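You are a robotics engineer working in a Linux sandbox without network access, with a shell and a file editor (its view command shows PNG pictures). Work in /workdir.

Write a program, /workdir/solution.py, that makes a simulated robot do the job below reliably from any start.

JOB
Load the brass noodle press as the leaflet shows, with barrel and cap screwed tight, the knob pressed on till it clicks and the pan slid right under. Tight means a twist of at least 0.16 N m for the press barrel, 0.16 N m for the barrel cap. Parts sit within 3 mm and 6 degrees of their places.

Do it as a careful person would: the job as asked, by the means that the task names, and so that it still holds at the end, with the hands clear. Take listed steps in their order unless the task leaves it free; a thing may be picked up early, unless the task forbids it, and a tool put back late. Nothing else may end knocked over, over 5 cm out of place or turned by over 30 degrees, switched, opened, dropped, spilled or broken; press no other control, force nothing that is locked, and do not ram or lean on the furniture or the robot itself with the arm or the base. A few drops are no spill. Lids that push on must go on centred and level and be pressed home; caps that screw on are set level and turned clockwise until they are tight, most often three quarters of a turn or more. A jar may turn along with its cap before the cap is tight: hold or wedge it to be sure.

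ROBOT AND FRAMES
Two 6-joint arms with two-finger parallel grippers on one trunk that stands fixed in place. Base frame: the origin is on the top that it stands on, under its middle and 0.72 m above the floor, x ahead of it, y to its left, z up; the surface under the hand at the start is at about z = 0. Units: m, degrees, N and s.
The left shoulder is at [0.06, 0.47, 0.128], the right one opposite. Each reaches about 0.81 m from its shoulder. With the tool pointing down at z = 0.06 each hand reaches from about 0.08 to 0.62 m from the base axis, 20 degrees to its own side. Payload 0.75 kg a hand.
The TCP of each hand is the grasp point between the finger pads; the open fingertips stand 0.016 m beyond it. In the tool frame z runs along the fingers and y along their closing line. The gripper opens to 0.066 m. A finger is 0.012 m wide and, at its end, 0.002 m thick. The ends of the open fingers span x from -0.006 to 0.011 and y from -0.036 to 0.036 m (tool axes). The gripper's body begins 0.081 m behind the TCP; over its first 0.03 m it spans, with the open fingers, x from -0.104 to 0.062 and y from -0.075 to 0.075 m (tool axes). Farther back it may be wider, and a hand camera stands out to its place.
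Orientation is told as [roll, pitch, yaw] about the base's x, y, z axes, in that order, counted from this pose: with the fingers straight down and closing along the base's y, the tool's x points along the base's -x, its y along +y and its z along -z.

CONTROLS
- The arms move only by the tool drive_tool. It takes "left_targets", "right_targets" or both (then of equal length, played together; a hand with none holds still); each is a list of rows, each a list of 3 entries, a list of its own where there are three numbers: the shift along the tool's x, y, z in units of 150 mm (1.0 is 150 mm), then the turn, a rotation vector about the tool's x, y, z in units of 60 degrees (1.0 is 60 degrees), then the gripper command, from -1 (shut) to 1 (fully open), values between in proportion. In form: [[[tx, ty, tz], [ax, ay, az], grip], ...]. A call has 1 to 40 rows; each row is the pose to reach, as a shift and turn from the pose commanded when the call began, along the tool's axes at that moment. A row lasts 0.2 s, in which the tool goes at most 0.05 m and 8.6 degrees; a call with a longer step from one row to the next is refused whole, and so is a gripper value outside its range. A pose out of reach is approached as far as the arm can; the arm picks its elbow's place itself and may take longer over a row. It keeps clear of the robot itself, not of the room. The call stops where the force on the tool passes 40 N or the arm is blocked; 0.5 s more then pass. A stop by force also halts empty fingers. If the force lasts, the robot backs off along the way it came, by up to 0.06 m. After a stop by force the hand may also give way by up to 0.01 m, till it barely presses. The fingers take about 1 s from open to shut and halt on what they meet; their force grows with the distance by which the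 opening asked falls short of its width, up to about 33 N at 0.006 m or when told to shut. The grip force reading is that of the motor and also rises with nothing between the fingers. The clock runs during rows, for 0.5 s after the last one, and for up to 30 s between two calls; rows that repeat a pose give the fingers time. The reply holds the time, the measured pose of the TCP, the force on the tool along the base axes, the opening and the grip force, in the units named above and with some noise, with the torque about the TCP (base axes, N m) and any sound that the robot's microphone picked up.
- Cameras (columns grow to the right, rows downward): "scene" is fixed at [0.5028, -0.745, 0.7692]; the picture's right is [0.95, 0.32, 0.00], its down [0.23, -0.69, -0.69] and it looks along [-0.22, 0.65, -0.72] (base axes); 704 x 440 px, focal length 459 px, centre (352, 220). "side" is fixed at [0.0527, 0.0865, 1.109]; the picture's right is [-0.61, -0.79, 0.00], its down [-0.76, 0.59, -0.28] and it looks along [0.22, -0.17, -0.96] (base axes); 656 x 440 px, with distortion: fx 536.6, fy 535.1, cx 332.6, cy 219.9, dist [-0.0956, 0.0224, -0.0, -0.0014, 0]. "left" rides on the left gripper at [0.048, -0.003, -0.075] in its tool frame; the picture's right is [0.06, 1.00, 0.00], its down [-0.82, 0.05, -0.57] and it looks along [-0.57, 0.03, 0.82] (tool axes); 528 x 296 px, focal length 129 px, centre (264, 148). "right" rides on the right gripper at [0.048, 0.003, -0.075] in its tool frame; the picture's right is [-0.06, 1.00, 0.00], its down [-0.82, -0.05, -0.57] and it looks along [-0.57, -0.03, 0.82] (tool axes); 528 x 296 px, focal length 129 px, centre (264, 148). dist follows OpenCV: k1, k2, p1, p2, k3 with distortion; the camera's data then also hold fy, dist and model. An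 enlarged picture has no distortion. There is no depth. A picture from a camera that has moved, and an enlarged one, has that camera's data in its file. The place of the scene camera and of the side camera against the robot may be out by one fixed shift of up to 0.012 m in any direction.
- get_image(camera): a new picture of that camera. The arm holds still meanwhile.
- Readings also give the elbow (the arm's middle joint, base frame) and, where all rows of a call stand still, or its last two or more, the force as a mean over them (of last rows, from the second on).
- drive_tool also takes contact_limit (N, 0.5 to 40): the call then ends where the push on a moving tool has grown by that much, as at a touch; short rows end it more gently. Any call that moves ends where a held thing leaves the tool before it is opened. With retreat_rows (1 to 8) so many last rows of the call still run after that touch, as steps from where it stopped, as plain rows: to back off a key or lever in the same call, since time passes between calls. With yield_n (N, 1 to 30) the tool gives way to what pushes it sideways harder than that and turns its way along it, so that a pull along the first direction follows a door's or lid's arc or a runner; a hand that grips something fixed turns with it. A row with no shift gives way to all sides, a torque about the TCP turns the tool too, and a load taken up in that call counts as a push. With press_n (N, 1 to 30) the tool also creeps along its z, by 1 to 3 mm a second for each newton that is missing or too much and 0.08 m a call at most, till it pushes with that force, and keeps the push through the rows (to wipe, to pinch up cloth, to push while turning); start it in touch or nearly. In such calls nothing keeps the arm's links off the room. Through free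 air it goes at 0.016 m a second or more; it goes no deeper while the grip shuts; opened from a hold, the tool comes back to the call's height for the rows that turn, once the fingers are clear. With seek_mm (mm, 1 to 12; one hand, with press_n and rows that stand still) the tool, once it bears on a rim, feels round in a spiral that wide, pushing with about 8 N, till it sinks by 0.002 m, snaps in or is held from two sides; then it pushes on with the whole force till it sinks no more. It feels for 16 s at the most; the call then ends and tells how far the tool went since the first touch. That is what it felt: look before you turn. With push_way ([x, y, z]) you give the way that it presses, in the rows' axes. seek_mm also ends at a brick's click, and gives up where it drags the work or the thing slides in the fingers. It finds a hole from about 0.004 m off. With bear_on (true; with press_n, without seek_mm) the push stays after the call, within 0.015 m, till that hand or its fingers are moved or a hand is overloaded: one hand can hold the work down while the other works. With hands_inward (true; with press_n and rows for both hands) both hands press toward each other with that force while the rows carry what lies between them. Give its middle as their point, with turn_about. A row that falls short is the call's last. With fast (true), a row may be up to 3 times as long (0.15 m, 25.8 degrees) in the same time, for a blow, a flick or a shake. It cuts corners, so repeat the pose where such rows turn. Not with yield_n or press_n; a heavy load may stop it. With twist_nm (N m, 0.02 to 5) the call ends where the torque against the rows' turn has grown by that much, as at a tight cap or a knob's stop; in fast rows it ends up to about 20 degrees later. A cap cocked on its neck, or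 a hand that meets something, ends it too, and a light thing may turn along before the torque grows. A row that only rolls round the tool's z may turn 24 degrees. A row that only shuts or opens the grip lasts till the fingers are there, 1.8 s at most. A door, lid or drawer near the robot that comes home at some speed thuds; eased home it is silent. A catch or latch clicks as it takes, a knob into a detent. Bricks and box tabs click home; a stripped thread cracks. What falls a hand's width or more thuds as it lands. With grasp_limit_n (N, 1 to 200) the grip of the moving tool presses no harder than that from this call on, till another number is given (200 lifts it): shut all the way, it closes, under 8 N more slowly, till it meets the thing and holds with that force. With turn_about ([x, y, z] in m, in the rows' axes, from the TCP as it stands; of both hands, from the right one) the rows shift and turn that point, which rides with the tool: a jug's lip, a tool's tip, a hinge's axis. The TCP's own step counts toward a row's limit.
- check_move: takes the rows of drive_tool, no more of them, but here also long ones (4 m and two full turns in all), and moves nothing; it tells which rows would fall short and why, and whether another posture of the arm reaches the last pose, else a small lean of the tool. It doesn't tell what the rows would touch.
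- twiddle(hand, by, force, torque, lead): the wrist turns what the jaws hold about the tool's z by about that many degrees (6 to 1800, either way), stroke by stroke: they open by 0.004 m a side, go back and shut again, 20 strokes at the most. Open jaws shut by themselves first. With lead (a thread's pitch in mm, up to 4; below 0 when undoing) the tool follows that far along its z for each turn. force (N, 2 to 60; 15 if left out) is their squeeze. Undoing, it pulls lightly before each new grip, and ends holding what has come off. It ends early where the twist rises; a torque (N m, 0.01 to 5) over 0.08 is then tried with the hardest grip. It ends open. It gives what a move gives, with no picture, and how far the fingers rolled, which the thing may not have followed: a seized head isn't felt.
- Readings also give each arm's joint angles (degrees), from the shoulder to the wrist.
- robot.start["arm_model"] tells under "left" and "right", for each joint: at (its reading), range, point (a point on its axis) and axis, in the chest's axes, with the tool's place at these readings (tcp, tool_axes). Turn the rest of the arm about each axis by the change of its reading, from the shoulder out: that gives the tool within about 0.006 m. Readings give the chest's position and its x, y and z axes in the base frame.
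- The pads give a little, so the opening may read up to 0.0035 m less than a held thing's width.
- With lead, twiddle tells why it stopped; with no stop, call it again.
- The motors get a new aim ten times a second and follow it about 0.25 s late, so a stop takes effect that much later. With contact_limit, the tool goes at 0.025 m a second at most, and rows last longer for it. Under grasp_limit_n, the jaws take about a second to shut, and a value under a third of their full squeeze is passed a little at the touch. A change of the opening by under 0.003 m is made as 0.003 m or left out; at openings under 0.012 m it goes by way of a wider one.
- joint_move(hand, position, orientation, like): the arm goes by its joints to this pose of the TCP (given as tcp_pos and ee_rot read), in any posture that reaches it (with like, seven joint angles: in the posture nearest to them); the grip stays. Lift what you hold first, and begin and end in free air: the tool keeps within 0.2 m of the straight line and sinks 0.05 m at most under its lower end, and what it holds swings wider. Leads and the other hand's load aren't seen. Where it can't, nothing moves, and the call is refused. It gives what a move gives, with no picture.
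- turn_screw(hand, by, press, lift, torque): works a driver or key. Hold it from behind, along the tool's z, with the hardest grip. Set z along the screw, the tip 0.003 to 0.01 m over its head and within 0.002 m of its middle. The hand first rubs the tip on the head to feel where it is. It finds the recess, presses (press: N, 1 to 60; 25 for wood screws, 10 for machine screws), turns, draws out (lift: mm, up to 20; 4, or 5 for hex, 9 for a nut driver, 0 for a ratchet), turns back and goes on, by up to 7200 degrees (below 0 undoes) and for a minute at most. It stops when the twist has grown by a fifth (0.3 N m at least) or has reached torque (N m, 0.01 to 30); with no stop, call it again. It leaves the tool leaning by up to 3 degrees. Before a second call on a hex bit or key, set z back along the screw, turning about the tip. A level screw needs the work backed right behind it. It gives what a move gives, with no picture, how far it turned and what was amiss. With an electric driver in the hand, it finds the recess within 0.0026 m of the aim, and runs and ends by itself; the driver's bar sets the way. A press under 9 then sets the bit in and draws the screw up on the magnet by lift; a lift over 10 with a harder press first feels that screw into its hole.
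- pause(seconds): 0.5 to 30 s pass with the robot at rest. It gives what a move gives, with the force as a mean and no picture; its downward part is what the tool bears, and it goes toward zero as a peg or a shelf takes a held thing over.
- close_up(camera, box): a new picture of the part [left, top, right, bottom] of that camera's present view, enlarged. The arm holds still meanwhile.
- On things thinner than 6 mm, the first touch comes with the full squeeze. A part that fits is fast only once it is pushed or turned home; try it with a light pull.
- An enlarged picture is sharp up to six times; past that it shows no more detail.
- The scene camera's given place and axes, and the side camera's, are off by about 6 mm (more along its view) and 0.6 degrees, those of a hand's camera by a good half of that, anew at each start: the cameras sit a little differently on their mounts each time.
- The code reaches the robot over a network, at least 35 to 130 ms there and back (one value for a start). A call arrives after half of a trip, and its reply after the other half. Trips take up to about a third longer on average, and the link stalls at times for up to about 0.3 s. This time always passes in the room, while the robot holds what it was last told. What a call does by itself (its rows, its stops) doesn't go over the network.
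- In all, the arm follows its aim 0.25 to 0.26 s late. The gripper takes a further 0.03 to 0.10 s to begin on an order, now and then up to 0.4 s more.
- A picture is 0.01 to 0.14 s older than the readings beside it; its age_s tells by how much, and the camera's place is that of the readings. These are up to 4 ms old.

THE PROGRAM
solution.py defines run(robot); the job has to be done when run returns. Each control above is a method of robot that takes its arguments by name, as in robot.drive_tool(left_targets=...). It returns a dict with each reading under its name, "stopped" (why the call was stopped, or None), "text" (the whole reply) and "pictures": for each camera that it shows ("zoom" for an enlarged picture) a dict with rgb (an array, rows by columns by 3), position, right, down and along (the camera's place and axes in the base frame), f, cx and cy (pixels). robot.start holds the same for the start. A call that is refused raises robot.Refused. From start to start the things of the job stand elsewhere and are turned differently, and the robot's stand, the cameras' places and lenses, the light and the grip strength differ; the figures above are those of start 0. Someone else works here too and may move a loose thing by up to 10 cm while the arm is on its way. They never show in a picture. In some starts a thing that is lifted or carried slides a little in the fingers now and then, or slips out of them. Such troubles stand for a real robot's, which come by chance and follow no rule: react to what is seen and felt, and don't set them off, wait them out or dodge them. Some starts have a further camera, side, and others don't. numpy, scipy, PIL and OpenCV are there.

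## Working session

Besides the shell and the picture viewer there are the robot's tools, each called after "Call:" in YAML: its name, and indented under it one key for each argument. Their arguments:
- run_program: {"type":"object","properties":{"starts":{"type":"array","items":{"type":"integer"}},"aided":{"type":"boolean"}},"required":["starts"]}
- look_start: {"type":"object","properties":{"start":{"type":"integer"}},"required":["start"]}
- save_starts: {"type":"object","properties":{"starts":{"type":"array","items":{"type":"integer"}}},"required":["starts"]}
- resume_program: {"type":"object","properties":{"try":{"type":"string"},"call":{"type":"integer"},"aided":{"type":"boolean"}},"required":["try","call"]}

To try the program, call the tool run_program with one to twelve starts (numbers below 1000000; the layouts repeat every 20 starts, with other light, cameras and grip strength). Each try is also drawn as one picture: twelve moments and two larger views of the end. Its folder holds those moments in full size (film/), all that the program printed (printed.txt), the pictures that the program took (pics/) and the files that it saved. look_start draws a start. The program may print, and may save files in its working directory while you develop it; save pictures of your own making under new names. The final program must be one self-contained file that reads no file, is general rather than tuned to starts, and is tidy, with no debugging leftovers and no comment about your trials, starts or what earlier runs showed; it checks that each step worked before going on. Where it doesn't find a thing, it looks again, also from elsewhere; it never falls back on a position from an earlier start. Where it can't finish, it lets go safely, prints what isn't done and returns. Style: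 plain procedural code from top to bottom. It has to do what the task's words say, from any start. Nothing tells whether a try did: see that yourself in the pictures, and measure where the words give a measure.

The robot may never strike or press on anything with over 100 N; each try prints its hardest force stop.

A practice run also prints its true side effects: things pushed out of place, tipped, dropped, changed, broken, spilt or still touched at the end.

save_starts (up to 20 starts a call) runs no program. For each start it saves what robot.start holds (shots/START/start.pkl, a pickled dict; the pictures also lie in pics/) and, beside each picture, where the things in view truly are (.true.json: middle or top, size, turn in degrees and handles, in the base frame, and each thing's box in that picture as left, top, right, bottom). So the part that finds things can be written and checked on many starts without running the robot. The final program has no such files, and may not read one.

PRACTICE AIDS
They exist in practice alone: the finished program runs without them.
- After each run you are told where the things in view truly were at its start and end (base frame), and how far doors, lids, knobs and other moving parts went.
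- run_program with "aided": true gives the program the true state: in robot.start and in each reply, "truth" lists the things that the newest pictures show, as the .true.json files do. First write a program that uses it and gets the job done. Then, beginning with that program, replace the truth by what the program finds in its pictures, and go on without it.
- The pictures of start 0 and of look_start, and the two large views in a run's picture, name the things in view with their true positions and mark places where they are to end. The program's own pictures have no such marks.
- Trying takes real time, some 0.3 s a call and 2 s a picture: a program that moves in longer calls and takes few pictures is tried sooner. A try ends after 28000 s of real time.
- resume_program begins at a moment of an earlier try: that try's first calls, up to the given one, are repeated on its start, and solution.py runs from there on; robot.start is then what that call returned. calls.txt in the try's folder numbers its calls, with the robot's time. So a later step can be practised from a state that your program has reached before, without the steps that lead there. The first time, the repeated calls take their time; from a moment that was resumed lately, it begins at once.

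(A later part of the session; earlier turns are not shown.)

View /workdir/dev/a.png

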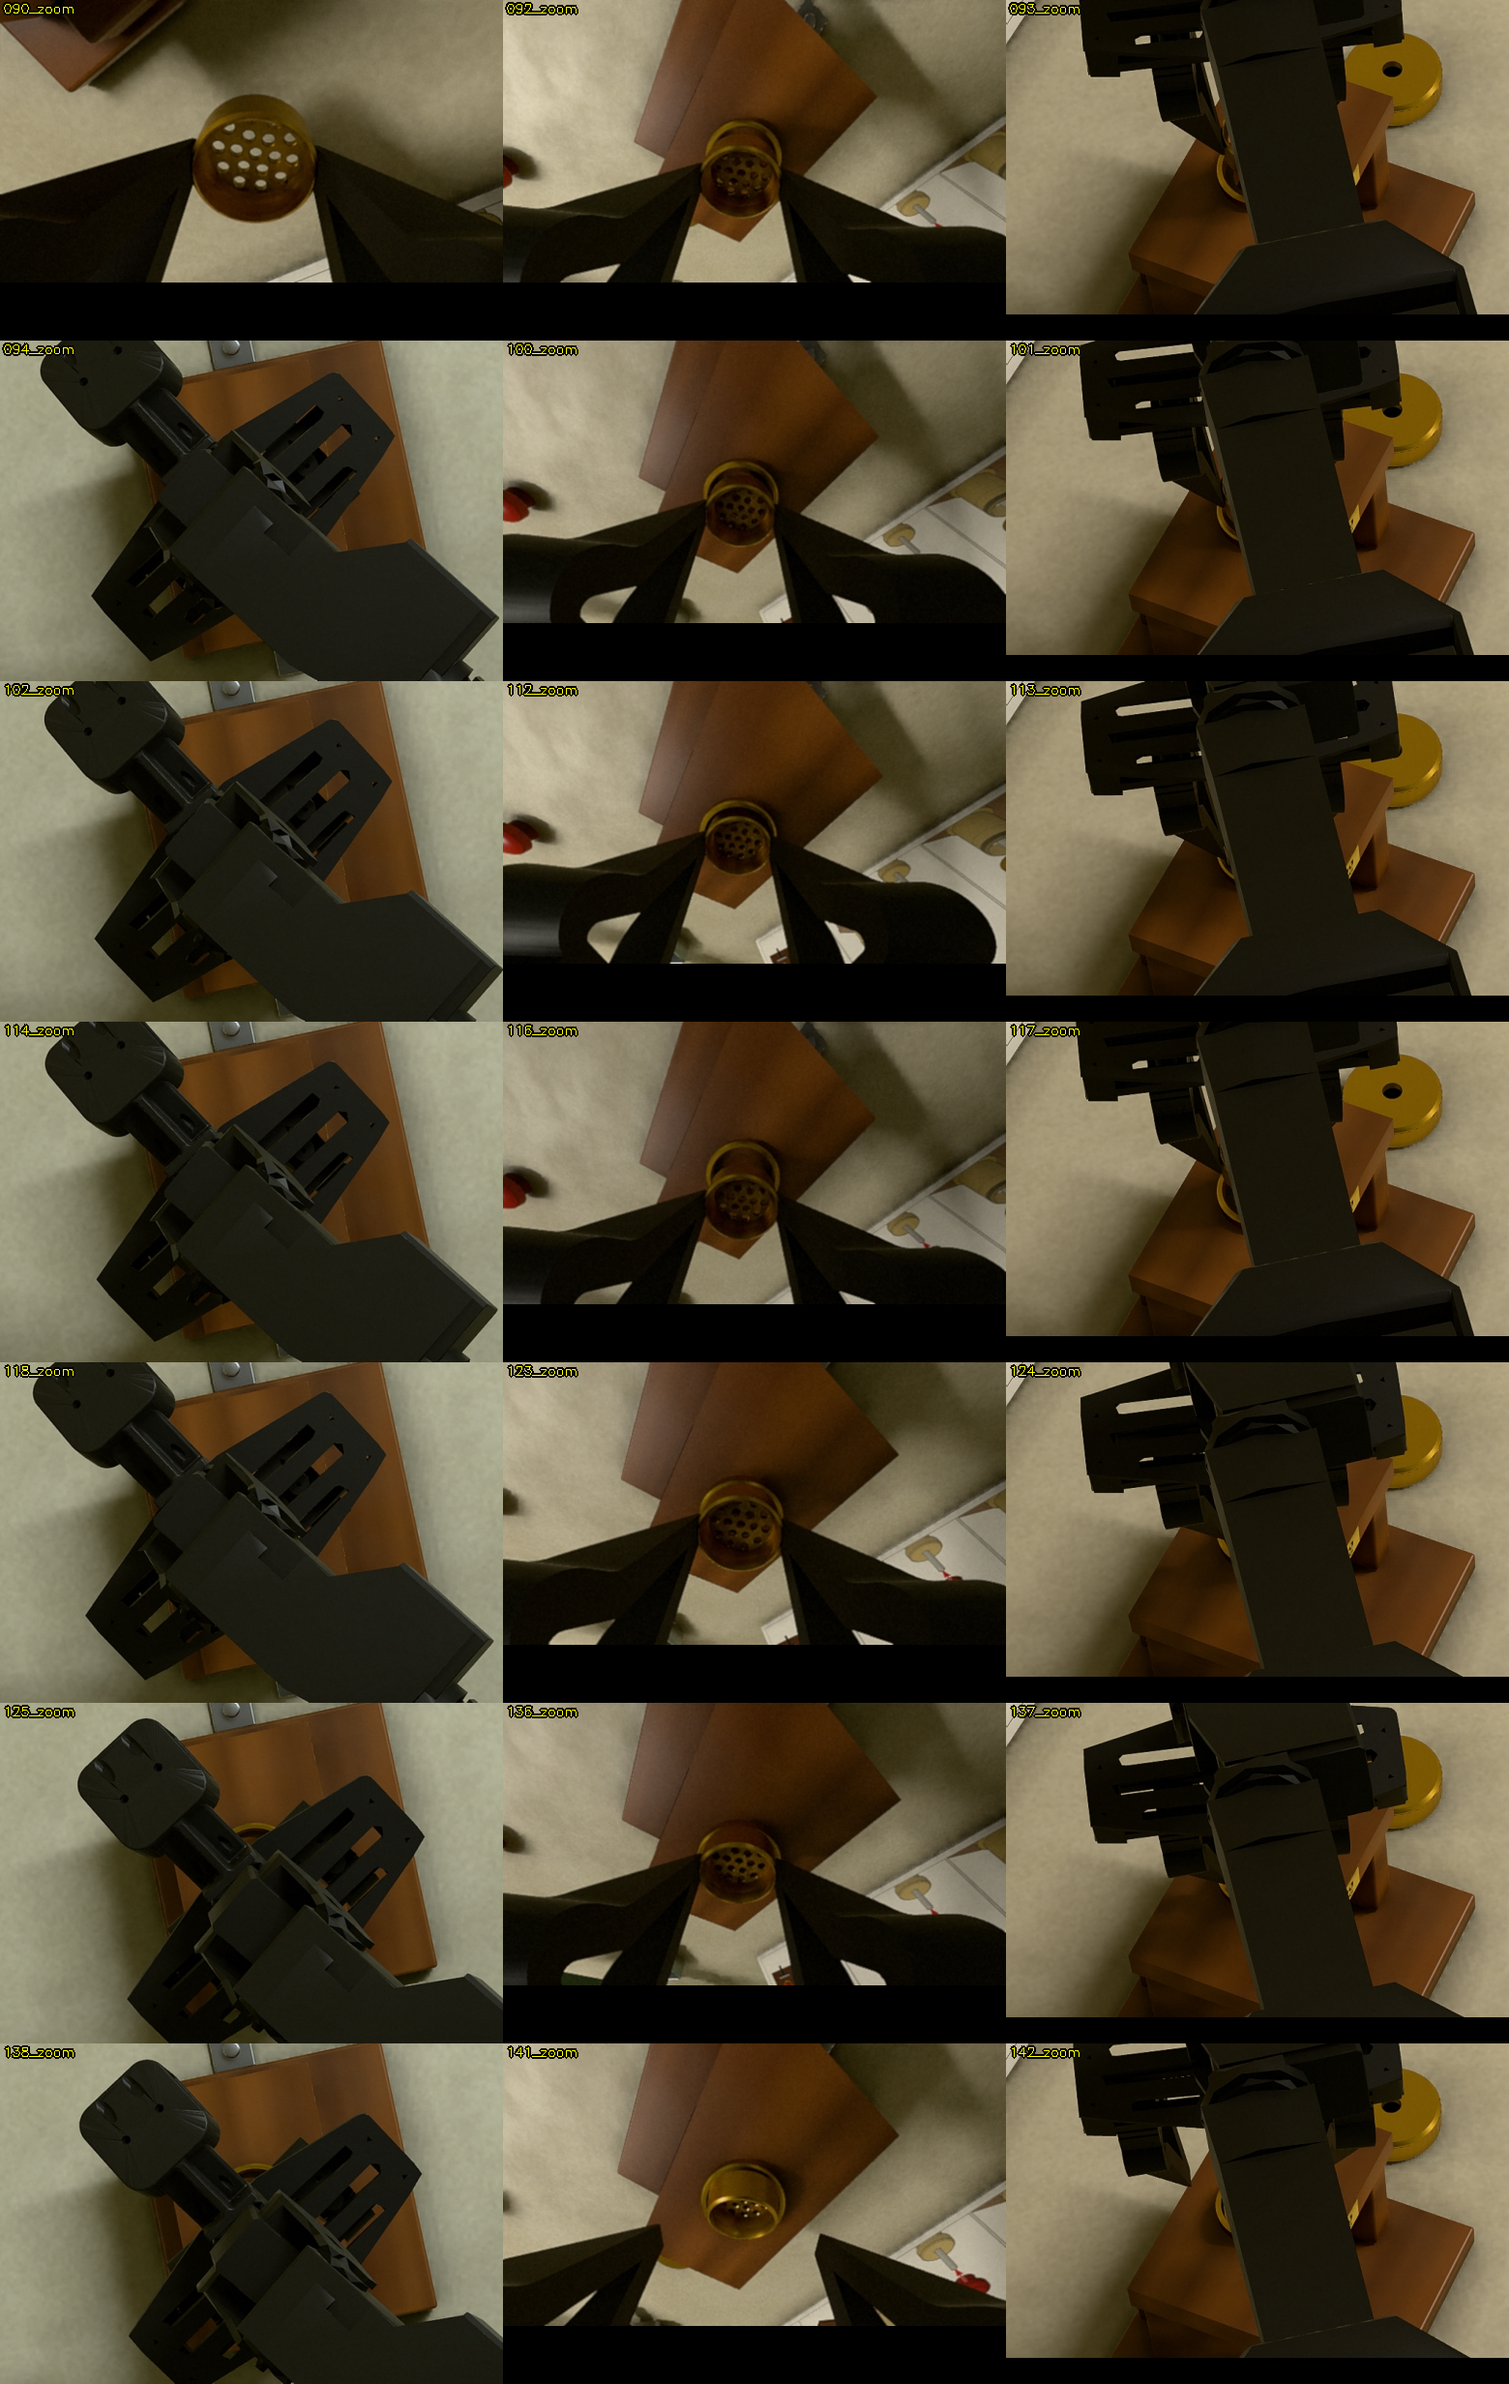

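```bash
cd /workdir && wc -l src/*.py && cat src/1_geom.py src/2_shapes.py src/3_vision.py
```

```text
  100 src/1_geom.py
  128 src/2_shapes.py
  296 src/3_vision.py
  252 src/4_arm.py
  151 src/5_room.py
  206 src/6_look.py
  224 src/7_find.py
  266 src/8_handle.py
  413 src/9_job.py
 2036 total
"""Loads the brass noodle press in the leaflet's order: die cup, dough, barrel,
piston, cap, knob, pan.

Everything is found by fitting the outlines of small 3D models to the pictures.
The stand is fixed to the table, so its outline also tells where each hand
truly is. Poses are 4 x 4 matrices in the base frame; lengths are in metres
(model shapes in millimetres) and angles in radians.
"""
from functools import lru_cache

import cv2
import numpy as np
from scipy.optimize import least_squares
from scipy.spatial.transform import Rotation

MM = 0.001
DEG = np.pi / 180
X, Y, Z = range(3)
SPINS = np.arange(0, 360, 15) * DEG


# ---------------------------------------------------------------- poses

def norm(v):
    return np.linalg.norm(v, axis=-1)


def unit(v):
    return v / np.maximum(norm(v), 1e-12)[..., None]


def ramp(value, zero, one):
    return np.clip((value - zero) / (one - zero), 0, 1)


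def shift(x, y, z):
    x, y, z = np.broadcast_arrays(x, y, z)
    pose = np.tile(np.eye(4), x.shape + (1, 1))
    pose[..., :3, 3] = np.stack([x, y, z], -1)
    return pose


def turn(axis, angle):
    i, j = (axis + 1) % 3, (axis + 2) % 3
    pose = np.tile(np.eye(4), np.shape(angle) + (1, 1))
    pose[..., i, i] = pose[..., j, j] = np.cos(angle)
    pose[..., j, i] = np.sin(angle)
    pose[..., i, j] = -np.sin(angle)
    return pose


def from_vector(vector):
    """The pose made of a shift and a rotation vector."""
    pose = shift(*vector[:3])
    pose[:3, :3] = Rotation.from_rotvec(vector[3:]).as_matrix()
    return pose


def to_vector(pose):
    return np.r_[pose[:3, 3], Rotation.from_matrix(pose[:3, :3]).as_rotvec()]


def inv(pose):
    return np.linalg.inv(pose)


def apply(pose, points):
    points = np.asarray(points, float)
    if pose.ndim == 2:
        return points @ pose[:3, :3].T + pose[:3, 3]
    return points @ np.swapaxes(pose[..., :3, :3], -1, -2) + pose[..., None, :3, 3]


def lean_of(pose):
    """The angle between a pose's z axis and the vertical."""
    return np.arccos(np.clip(pose[..., 2, 2], -1, 1))


def heading_of(pose):
    return np.arctan2(pose[..., 1, 0], pose[..., 0, 0])


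def levelled(pose):
    """The pose stood upright by the shortest turn about its origin."""
    axis = np.cross(pose[:3, Z], [0, 0, 1.0])
    out = from_vector(np.r_[0, 0, 0, unit(axis) * lean_of(pose)]) @ pose
    out[:3, 3] = pose[:3, 3]
    return out


def raised(pose, height):
    return shift(0, 0, height) @ pose


DOWN = turn(Y, np.pi)


def hand_pose(x, y, z, heading=0.0, tilt=0.0):
    """Fingers down, then swung by tilt toward the heading."""
    return shift(x, y, z) @ turn(Z, heading) @ turn(Y, -tilt) @ DOWN


# ---------------------------------------------------------------- models

WOOD, BRASS, GREEN, RED, WHITE, SHADED, STEEL, BLACK, ROBOT = range(9)


def loft(rings, paint):
    """A skin of four-sided faces over rings of points, from the bottom up. Each band may have its own paint."""
    points = np.array(rings, float) * MM
    ahead = np.roll(points, -1, 1)
    faces = np.stack([points[:-1], ahead[:-1], ahead[1:], points[1:]], 2).reshape(-1, 4, 3)
    index = np.arange(len(faces)).reshape(len(points) - 1, -1)
    first = 0 if np.allclose(points[0], points[-1]) else 1
    edges = np.concatenate([np.stack([points[first:-1], ahead[first:-1]], 2).reshape(-1, 2, 3),
                            faces[:, [0, 3]]])
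    sides = np.concatenate([np.stack([np.roll(index, 1, 0)[first:], index[first:]], 2).reshape(-1, 2),
                            np.stack([index, np.roll(index, 1, 1)], 2).reshape(-1, 2)])
    normals = unit(np.cross(faces[:, 2] - faces[:, 0], faces[:, 3] - faces[:, 1]))
    sharp = np.sum(normals[sides[:, 0]] * normals[sides[:, 1]], 1) < 0.75
    return dict(faces=faces, normals=normals, paint=(0 * index + np.reshape(paint, (-1, 1))).ravel(),
                edges=edges, sides=sides, sharp=sharp)


def lathe(profile, paint, facets=40):
    """A round body from (radius, height) pairs."""
    angle = np.arange(facets) * 2 * np.pi / facets
    circle = np.c_[np.cos(angle), np.sin(angle)] * (1 + (np.pi / facets) ** 2 / 3)
    return loft([np.c_[r * circle, np.full(facets, z)] for r, z in profile], paint)


def oblong(xs, ys, z, radius=0.0, inset=0.0):
    """A ring of points round a rectangle whose corners have the given radius."""
    steps = np.linspace(0, np.pi / 2, 4) if radius else np.array([np.pi / 4])
    corners = [(xs[1] - radius, ys[1] - radius), (xs[0] + radius, ys[1] - radius),
               (xs[0] + radius, ys[0] + radius), (xs[1] - radius, ys[0] + radius)]
    return np.array([(x + (radius - inset) * np.cos(a), y + (radius - inset) * np.sin(a), z)
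                     for k, (x, y) in enumerate(corners) for a in steps + k * np.pi / 2])


def solid(rings, paint):
    """A loft with both ends closed."""
    ends = [np.tile(np.mean(ring, 0), (len(ring), 1)) for ring in (rings[0], rings[-1])]
    return loft([ends[0], *rings, ends[1]], paint)


def block(xs, ys, zs, paint, radius=0.0):
    """A box, its edges rounded by the given radius."""
    bevel = np.array([(0, 0.99), (0.29, 0.29), (1, 0)] if radius else [(0, 0)]) * radius
    levels = [(zs[0] + rise, inset) for rise, inset in bevel]
    levels += [(zs[1] - rise, inset) for rise, inset in bevel[::-1]]
    return solid([oblong(xs, ys, z, radius, inset) for z, inset in levels], paint)


def join(*bodies):
    first = np.cumsum([0] + [len(body["faces"]) for body in bodies])
    whole = {key: np.concatenate([body[key] for body in bodies]) for key in bodies[0]}
    whole["sides"] = np.concatenate([body["sides"] + n for body, n in zip(bodies, first)])
    return whole


def moved(body, pose):
    return dict(body, faces=apply(pose, body["faces"]), edges=apply(pose, body["edges"]),
                normals=body["normals"] @ pose[:3, :3].T)


# Sections of a finger in the tool frame: z, x from, x to, thickness.
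FINGER = np.array([(-70, -20, 29, 26), (-46, -14, 29, 24), (-38, -12, 22, 22),
                   (-25, -8.7, 16, 18.8), (15.3, -2.1, 7.5, 1.9)])


def fingers(opening, sections=FINGER, paint=ROBOT):
    gap = opening / MM / 2
    return join(*[solid([oblong((x0, x1), sorted((side * gap, side * (gap + thick))), z)
                         for z, x0, x1, thick in sections], paint) for side in (1, -1)])


# Each thing's origin is in the middle of its foot. The pan goes into the stand along +x.
SHAPES = {
    "stand": join(
        block((-42, 42), (-70, 70), (74, 90), WOOD),
        block((-85, 62), (-78, 78), (0, 14), WOOD, 2),
        block((-40, 40), (46, 63.6), (12, 76), WOOD, 2),
        block((-40, 40), (-63.6, -46), (12, 76), WOOD, 2),
        block((46.5, 58.5), (-46, 46), (12, 34), WOOD, 2),
        lathe([(20.1, 90), (23.5, 90), (23.5, 96.5), (23, 97), (20.6, 97), (20.1, 96.5), (20.1, 90)], BRASS)),
    "die cup": lathe([(0, 0), (18.4, 0), (19, 0.6), (19, 16.3), (18.3, 17), (17.3, 17),
                      (17.3, 2), (0, 2)], BRASS),
    "dough": lathe([(0, 0), (12.6, 0), (15, 2.4), (15, 42.4), (12.6, 44.8), (0, 44.8)], GREEN),
    "barrel": lathe([(24.7, 0), (27.4, 0), (28.1, 0.7), (28.1, 13.7), (27.4, 14.4), (22.9, 14.4),
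                     (22.9, 79), (21.9, 80), (21, 80), (20.5, 8), (24.7, 8), (24.7, 0)], BRASS),
    "piston": join(lathe([(0, 0), (18.5, 0), (18.9, 0.4), (18.9, 10.7), (0, 10.7)], [SHADED] * 3 + [WHITE]),
                   lathe([(0, 9), (4.9, 9), (4.9, 86.5), (3.4, 88), (0, 88)], STEEL, 20)),
    "cap": lathe([(5.6, 11.5), (24, 11.5), (24, 0), (27.8, 0), (27.8, 14.4), (25.8, 16.4),
                  (5.6, 16.4), (5.6, 11.5)], BRASS),
    "knob": lathe([(0, 0), (14, 0), (12, 12.2), (20.2, 16.2), (21, 17.2), (21, 25.8), (20.2, 26.9),
                   (15.6, 30.6), (14, 31), (0, 31)], RED),
    "pan": join(solid([oblong((-50, 50), (-43, 43), z, 9, inset)
                       for z, inset in [(0, 1), (1, 0), (40, 0), (40, 1.6), (2, 1.6)]], STEEL),
                block((-98.5, -50), (-6, 6), (18.5, 37.5), BLACK)),
    "leaflet": block((0, 3), (-210, 210), (0, 305), WHITE),
    "saucer": lathe([(0, 0), (40, 0), (42, 5), (41, 6), (0, 6)], WHITE),
    "colander": lathe([(0, 0), (55, 0), (50, 18), (76, 40), (98, 75), (112, 122), (118, 125), (110, 125),
                       (96, 75), (74, 42), (48, 20), (0, 20)], STEEL, 28),
}

# The holes in a cup's closed end: their radius, the heights of the end's two faces, and (radius, count) of each circle.
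HOLES = {"die cup": (2, (0, 2), [(0, 1), (6.5, 6), (12.5, 10)]), "cap": (5.6, (11.5, 16.4), [(0, 1)])}

# The leans (degrees) at which a thing can rest on the table, the likeliest first.
LEANS = {"die cup": (0, 90, 180), "dough": (0, 90), "barrel": (94.6, 0, 180), "piston": (0, 100.5),
         "cap": (0, 90, 180), "knob": (0, 90, 67, 180), "pan": (0,), "leaflet": (30,), "saucer": (0,), "colander": (0,)}


def middle_of(name):
    points = SHAPES[name]["faces"].reshape(-1, 3)
    return np.array([0, 0, points[:, Z].max() / 2])


def end_for_end(name, pose):
    """A part's pose with its two ends swapped."""
    return pose @ shift(*2 * middle_of(name)) @ DOWN


def at_rest(name, place, lean, heading=0.0, floor=0.0):
    """The pose of a thing resting on a level floor with its middle over a place."""
    pose = shift(*place[:2], 0) @ turn(Z, heading) @ turn(Y, lean * DEG) @ shift(*-middle_of(name))
    return raised(pose, floor - apply(pose, SHAPES[name]["faces"])[..., Z].min())


# ---------------------------------------------------------------- pictures

def told_pose(picture):
    """The camera's pose as the picture tells it: x right, y down, z along."""
    pose = shift(*picture["position"])
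    left, _, right = np.linalg.svd(np.c_[picture["right"], picture["down"], picture["along"]])
    pose[:3, :3] = left @ right
    return pose


def view_of(picture, pose, cast_of_camera, covers=()):
    """A picture made ready for fitting. Covers are (body, pose) pairs in front of the scene."""
    rgb = cv2.GaussianBlur(picture["rgb"].astype(np.float32), (0, 0), 0.7) * cast_of_camera
    return dict(pose=pose, f=picture["f"], centre=np.array([picture["cx"], picture["cy"]]),
                size=np.array(rgb.shape[1::-1]), rgb=rgb, covers=list(covers), maps={})


def pixels(view, points):
    """Pixels of points given in the camera's frame."""
    return view["centre"] + view["f"] * points[..., :2] / np.maximum(points[..., 2:], 1e-3)


def project(view, points):
    return pixels(view, apply(inv(view["pose"]), points))


def rays(view, spots):
    return np.concatenate([(spots - view["centre"]) / view["f"], np.ones(spots.shape[:-1] + (1,))], -1)


def at_height(view, spot, height):
    """Where the ray through a pixel comes down to the given height."""
    eye, way = view["pose"][:3, 3], view["pose"][:3, :3] @ rays(view, np.asarray(spot, float))
    return eye + way * (height - eye[Z]) / min(way[Z], -1e-3)


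def sample(image, spots):
    spots = (spots - 0.5).astype(np.float32)
    return cv2.remap(image, spots[..., 0], spots[..., 1], cv2.INTER_LINEAR, borderMode=cv2.BORDER_REPLICATE)


def colour_cast(picture):
    """Gains that give the table top its usual beige in this camera."""
    view = view_of(picture, told_pose(picture), np.float32(1))
    grid = np.stack(np.meshgrid(np.linspace(0.05, 0.4, 36), np.linspace(-0.4, 0.4, 81), [0.0]), -1)
    spots = project(view, grid.reshape(-1, 3))
    colours = sample(view["rgb"], spots[np.all((spots > 0) & (spots < view["size"]), 1)][None])[0]
    colours = colours[colours[:, 1] >= np.percentile(colours[:, 1], 60)]
    ratios = np.median(colours / colours[:, 1:2], 0)
    return np.clip(np.array([1.055, 1, 0.825]) / ratios, 0.85, 1.18).astype(np.float32)


def paint_map(view, paint):
    """For each pixel, from 0 to 1, how much it looks like the given paint."""
    if not view["maps"]:
        logs = np.log(view["rgb"] + 20)
        red, yellow, light = logs[..., 0] - logs[..., 1], logs[..., 1] - logs[..., 2], logs[..., 1]
        table = (ramp(abs(red - 0.05), 0.12, 0.06) * ramp(abs(yellow - 0.2), 0.25, 0.12)
                 * ramp(light, 4.2, 4.7)).astype(np.float32) + 1e-4

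        def around(image):
            small = [cv2.GaussianBlur(cv2.resize(layer, None, fx=0.125, fy=0.125, interpolation=cv2.INTER_AREA),
                                      (0, 0), 5) for layer in (image * table, table)]
            return cv2.resize(small[0] / small[1], tuple(map(int, view["size"])))

        warmth = cv2.GaussianBlur(red + yellow, (0, 0), 0.8)
        paler, lighter = around(warmth) - warmth, light - around(light)
        maps = {
            WOOD: ramp(red, 0.15, 0.26) * ramp(red, 0.85, 0.72) * ramp(yellow - 2.8 * red, 0.15, -0.1),
            BRASS: ramp(yellow + 0.5 * np.clip(lighter, -0.5, 0.2), 0.3, 0.6) * ramp(red, 0.09, 0.17)
            * ramp(yellow - 2.4 * red, -0.1, 0.2),
            GREEN: ramp(red, -0.12, -0.28) * ramp(yellow, 0.2, 0.4),
            RED: ramp(red - 0.3 * yellow, 0.1, 0.6),
            WHITE: ramp(paler + 0.15 * np.clip(lighter, -0.3, 0.2), 0.02, 0.08) * ramp(lighter, -0.6, -0.25),
            STEEL: np.maximum(ramp(paler, 0.02, 0.08), ramp(lighter, -0.15, -0.6)),
            BLACK: ramp(lighter, -0.55, -0.95) * ramp(abs(red - 0.04), 0.22, 0.14),
        }
        maps[SHADED] = 1 - maps[WHITE]
        view["maps"] = {key: value.astype(np.float32) for key, value in maps.items()}
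    return view["maps"][paint]


# ---------------------------------------------------------------- outlines

def cast(body, ways):
    """Depth and face (or -1) that rays from the origin meet first."""
    height = np.sum(body["normals"] * body["faces"][:, 0], 1)
    front = np.flatnonzero(height < 0)
    walls = np.cross(body["faces"][front], np.roll(body["faces"][front], -1, 1)).astype(np.float32)
    inside = np.ones((len(ways), len(front)), bool)
    for k in range(4):
        inside &= ways.astype(np.float32) @ walls[:, k].T <= 1e-12
    ray, face = np.nonzero(inside)
    face = front[face]
    depths = height[face] / np.minimum(np.sum(ways[ray] * body["normals"][face], 1), -1e-9)
    order = np.argsort(-depths)
    depth, met = np.full(len(ways), np.inf), np.full(len(ways), -1)
    depth[ray[order]], met[ray[order]] = depths[order], face[order]
    return depth, met


def outline(view, body, pose, others=()):
    """Points along the body's visible edges, with their outward normals in the picture."""
    into = inv(view["pose"])
    seen = moved(body, into @ pose)
    facing = np.sum(seen["normals"] * seen["faces"][:, 0], 1) < 0
    first, second = facing[seen["sides"]].T
    use = ((first != second) | (first & second & seen["sharp"])) & (seen["edges"][..., Z].min(1) > 0.012)
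    edges, faces = seen["edges"][use], np.where(first, *seen["sides"].T)[use]
    ends = pixels(view, edges)
    lengths = np.minimum(norm(ends[:, 1] - ends[:, 0]), 900)
    step = np.clip(lengths.sum() / 400, 2, 6)
    along = np.arange(step / 2, lengths.sum() - 1e-6, step)
    k = np.searchsorted(np.cumsum(lengths), along)
    points = edges[k, 1] - (edges[k, 1] - edges[k, 0]) * ((np.cumsum(lengths)[k] - along) / lengths[k])[:, None]
    spots = pixels(view, points)
    normals = unit(ends[k, 1] - ends[k, 0]) @ np.array([[0, 1], [-1, 0]])
    inward = pixels(view, points + 1e-4 * unit(seen["faces"][faces[k]].mean(1) - points)) - spots
    normals *= np.where(np.sum(inward * normals, 1) > 0, -1, 1)[:, None]
    within = np.all((spots > 3) & (spots < view["size"] - 3), 1)
    points, spots, normals = points[within], spots[within], normals[within]
    scene = join(seen, *[moved(other, into @ place) for other, place in [*others, *view["covers"]]])
    depth, met = cast(scene, rays(view, np.concatenate([spots + side * normals for side in (0.05, -1.5, 2.5)])))
    depth, met = depth.reshape(3, -1), met.reshape(3, -1)
    paint = np.where(met < 0, -1, scene["paint"][met])
    clear = ((depth[0] > points[:, Z] - 0.0007) & (depth[2] > points[:, Z] - 0.004)
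             & (met[1] >= 0) & (met[1] < len(facing)))
    return dict(points=apply(inv(into @ pose), points[clear]), spots=spots[clear], normals=normals[clear],
                inner=paint[1][clear], border=(paint[1] != paint[2])[clear])


def find_edges(view, line, reach):
    """For each outline point, the offset (pixels) and strength of the likeliest edge near it."""
    step = 0.5 if reach < 12 else 1.0
    side = int(3 / step)
    offsets = step * np.arange(-int(reach / step) - side - 1, int(reach / step) + side + 2)
    spots = line["spots"][:, None] + line["normals"][:, None] * offsets[:, None]
    across = line["normals"][:, None] @ np.array([[0, 1], [-1, 0]])
    colour = sum(sample(view["rgb"], spots + k * across) for k in (-1.3, 0, 1.3)) / 3
    slope = norm(np.gradient(colour, step, axis=1)) / np.sqrt(colour.mean(2) + 20)
    likeness = np.zeros(slope.shape)
    for paint in np.unique(line["inner"]):
        likeness[line["inner"] == paint] = sample(paint_map(view, paint), spots[line["inner"] == paint])
    total = np.cumsum(likeness, 1)
    i = np.arange(side + 1, len(offsets) - side - 1)
    drop = (total[:, i - 1] - total[:, i - 1 - side] - total[:, i + side] + total[:, i]) / side
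    faint = np.isin(line["inner"], (WHITE, SHADED, STEEL))[:, None]
    worth = np.where(line["border"][:, None], np.clip(1.5 * drop, 0.3 * faint, 1), 0.4 if reach < 5 else 0)
    strength = worth * np.minimum(np.sqrt(slope[:, i]), 2) * ramp(slope[:, i], 0.1, 0.4)
    strength *= (slope[:, i] >= slope[:, i - 1]) & (slope[:, i] > slope[:, i + 1])
    best = np.argmax(strength * np.exp(-0.5 * (offsets[i] / reach) ** 2), 1)
    row, k = np.arange(len(best)), i[best]
    before, peak, after = slope[row, k - 1], slope[row, k], slope[row, k + 1]
    between = np.clip(0.5 * (before - after) / np.minimum(before - 2 * peak + after, -1e-6), -1, 1)
    return offsets[k] + step * between, np.minimum(strength[row, best], 1)


def fit(views, body, pose, spread, reach, others=(), pivot=None):
    """Moves a body from the given pose until its outline lies on the pictures' edges.

    Spread is how far the pose may be off (three shifts and three turns, in the frame
    of the pivot) and reach how far from its edges the outline may begin. The result's
    score is the share of the outline that found an edge.
    """
    middle = apply(pose, body["faces"].mean((0, 1)))
    pivot = shift(*middle) if pivot is None else pivot
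    frame, axes = shift(*pivot[:3, 3]), np.kron(np.eye(2), pivot[:3, :3])
    prior, change = axes @ np.diag(np.asarray(spread, float) ** -2) @ axes.T, np.zeros(6)
    scales = [view["f"] / norm(middle - view["pose"][:3, 3]) for view in views]
    stages = int(max(np.log(reach * max(scales) / 2.5), 0) / np.log(1.5)) + 3
    place, known, agree = pose, prior, np.zeros(0)
    for stage in range(stages):
        marks = []
        for view, scale in zip(views, scales):
            line = outline(view, body, place, others)
            if len(line["spots"]) >= 8:
                width = float(np.clip(reach * scale / 1.5 ** max(stage - 1, 0), 2.5, 60))
                marks.append((view, line, width, *find_edges(view, line, width)))
        if not marks:
            return dict(pose=pose, score=0.0, count=0, known=prior)
        for _ in range(3):
            known, pull, agree = prior.copy(), -prior @ change, []
            for view, line, width, offset, strength in marks:
                points = apply(place, line["points"])
                near = apply(inv(view["pose"]), points)
                miss = offset + np.sum((line["spots"] - pixels(view, near)) * line["normals"], 1)
                way = np.c_[line["normals"], -np.sum(line["normals"] * near[:, :2], 1) / near[:, Z]]
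                way = way * view["f"] / near[:, 2:] @ view["pose"][:3, :3].T
                slopes = np.c_[way, np.cross(points - frame[:3, 3] - change[:3], way)]
                weight = strength / (1 + (miss / (0.3 * width)) ** 2) / (0.6 * width) ** 2
                known += slopes.T @ (slopes * weight[:, None])
                pull += slopes.T @ (weight * miss)
                agree.append((ramp(abs(miss), 2.0, 0.8) * ramp(strength, 0.05, 0.3))[line["border"]])
            change += np.linalg.solve(known, pull)
            place = frame @ from_vector(change) @ inv(frame) @ pose
    agree = np.concatenate(agree)
    return dict(pose=place, score=agree.sum() / (len(agree) + 5), count=len(agree), known=known)


def holes_seen(view, name, pose):
    """The share of the rims of a cup's holes that lie on edges of the view, at the best spin of the cup."""
    radius, faces, circles = HOLES[name]
    into = inv(view["pose"]) @ pose
    height = faces[int(inv(into)[Z, 3] > faces[0] * MM)]
    holes = np.concatenate([turn(Z, np.arange(count) * 2 * np.pi / count) @ shift(ring * MM, 0, height * MM)
                            for ring, count in circles])
    rims = (holes[:, None] @ turn(Z, SPINS) @ shift(radius * MM, 0, 0)).reshape(-1, 4, 4)
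    rims = into @ turn(Z, np.arange(0, 180, 4) * DEG)[:, None] @ rims
    points = rims[..., :3, 3]
    depth = cast(moved(SHAPES[name], into), (points / points[..., 2:]).reshape(-1, 3))[0].reshape(points.shape[:2])
    light = np.log(view["rgb"] + 20)
    across, along = [norm(sample(light, pixels(view, points + step)) - sample(light, pixels(view, points - step)))
                     for step in (0.0006 * rims[..., :3, X], 0.0006 * rims[..., :3, Y])]
    return np.mean((depth > points[..., Z] - 0.001) * (across - along) / (across + along + 0.1), 1).max()


def right_way_round(views, name, pose):
    """A part's pose, turned end for end if the views clearly show its holes at the other end."""
    if name not in HOLES:
        return pose
    own, other = [max(holes_seen(view, name, end) for view in views) for end in (pose, end_for_end(name, pose))]
    return end_for_end(name, pose) if other > own + 0.13 else pose


def silhouette(view, body, pose, paint=None):
    """A mask of the pixels that the body, or its faces of one paint, would cover."""
    mask = np.zeros(view["size"][::-1], np.uint8)
    faces = apply(inv(view["pose"]) @ pose, body["faces"].reshape(-1, 3)).reshape(-1, 4, 3)
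    use = (faces[..., Z].min(1) > 0.005) & (paint is None or body["paint"] == paint)
    for corners in np.clip(pixels(view, faces[use]) - 0.5, -4000, 4000):
        cv2.fillConvexPoly(mask, np.round(corners * 8).astype(np.int32), 1, shift=3)
    return mask


def open_part(view, others):
    """A mask of the pixels that neither the covers nor the other bodies take up."""
    taken = np.zeros(view["size"][::-1], np.uint8)
    for body, pose in [*view["covers"], *others]:
        taken |= silhouette(view, body, pose)
    return 1 - cv2.dilate(taken, np.ones((3, 3), np.uint8))


def paint_match(view, body, pose, reach, usable):
    """Compares the body's silhouette with the picture's paints, for each shift within reach.

    Returns the matches (1 at best), the pixel to which each takes the body's
    middle, and the share of the silhouette that is in plain view.
    """
    centre, size = apply(pose, body["faces"].mean((0, 1))), norm(np.ptp(body["faces"], axis=(0, 1)))
    depth = max(apply(inv(view["pose"]), centre)[Z], 0.02)
    spot, zoom = project(view, centre), min(44 * depth / (size * view["f"]), 2)
    margin = int(np.clip(reach * view["f"] * zoom / depth, 1, 50))
    patch = dict(view, f=view["f"] * zoom, centre=(view["centre"] - spot) * zoom + 50, size=np.array([100, 100]))
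    grid = np.stack(np.meshgrid(*[np.arange(-margin, 100 + margin) - 49.5] * 2), -1) / zoom + spot
    seen = sample(usable, grid) * np.all((grid > 0) & (grid < view["size"]), -1)
    if not seen.any():
        return np.zeros((1, 1)), spot[None, None], 0.0
    paints = np.setdiff1d(body["paint"], SHADED)
    shapes = [silhouette(patch, body, pose, paint) for paint in paints]
    maps = [sample(paint_map(view, paint), grid) for paint in paints]
    whole = silhouette(patch, body, pose)
    halo = cv2.dilate(whole, np.ones((7, 7), np.uint8)) - whole
    pairs = [*zip(maps, shapes), (1 - np.max(maps, 0), halo)]
    matches = sum(cv2.matchTemplate(np.float32(seen * (2 * image - 1)), np.float32(shape), cv2.TM_CCORR)
                  for image, shape in pairs) / (sum(shape.sum() for _, shape in pairs) + 1)
    share = np.sum(seen[margin:-margin, margin:-margin] * whole) / (whole.sum() + 1)
    return matches, grid[50:-49, 50:-49] - 0.5 / zoom, share


def slide(view, body, pose, reach, usable):
    """Shifts a body over the table to its best match with the picture's paints."""
    for step in (reach, reach / 3):
        matches, spots, _ = paint_match(view, body, pose, step, usable)
        best, centre = np.unravel_index(np.argmax(matches), matches.shape), apply(pose, body["faces"].mean((0, 1)))
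        if matches[best] > 0:
            pose = shift(*(at_height(view, spots[best], centre[Z]) - centre)) @ pose
    return pose, float(matches[best])


def within_reach(places):
    return (places[..., X] > -0.06) & (places[..., X] < 0.75) & (abs(places[..., Y]) < 0.65)


def patches(view, paint, usable, height):
    """Place and width of each patch of a paint, were it at the given height."""
    mask = cv2.morphologyEx(np.uint8(paint_map(view, paint) * usable > 0.5), cv2.MORPH_OPEN, np.ones((3, 3), np.uint8))
    _, _, stats, centres = cv2.connectedComponentsWithStats(mask)
    found = []
    for area, centre in zip(stats[1:, cv2.CC_STAT_AREA], centres[1:] + 0.5):
        place = at_height(view, centre, height)
        if within_reach(place):
            depth = apply(inv(view["pose"]), place)[Z]
            found.append((place, np.sqrt(area / norm(rays(view, centre))) * depth / view["f"]))
    return found
```

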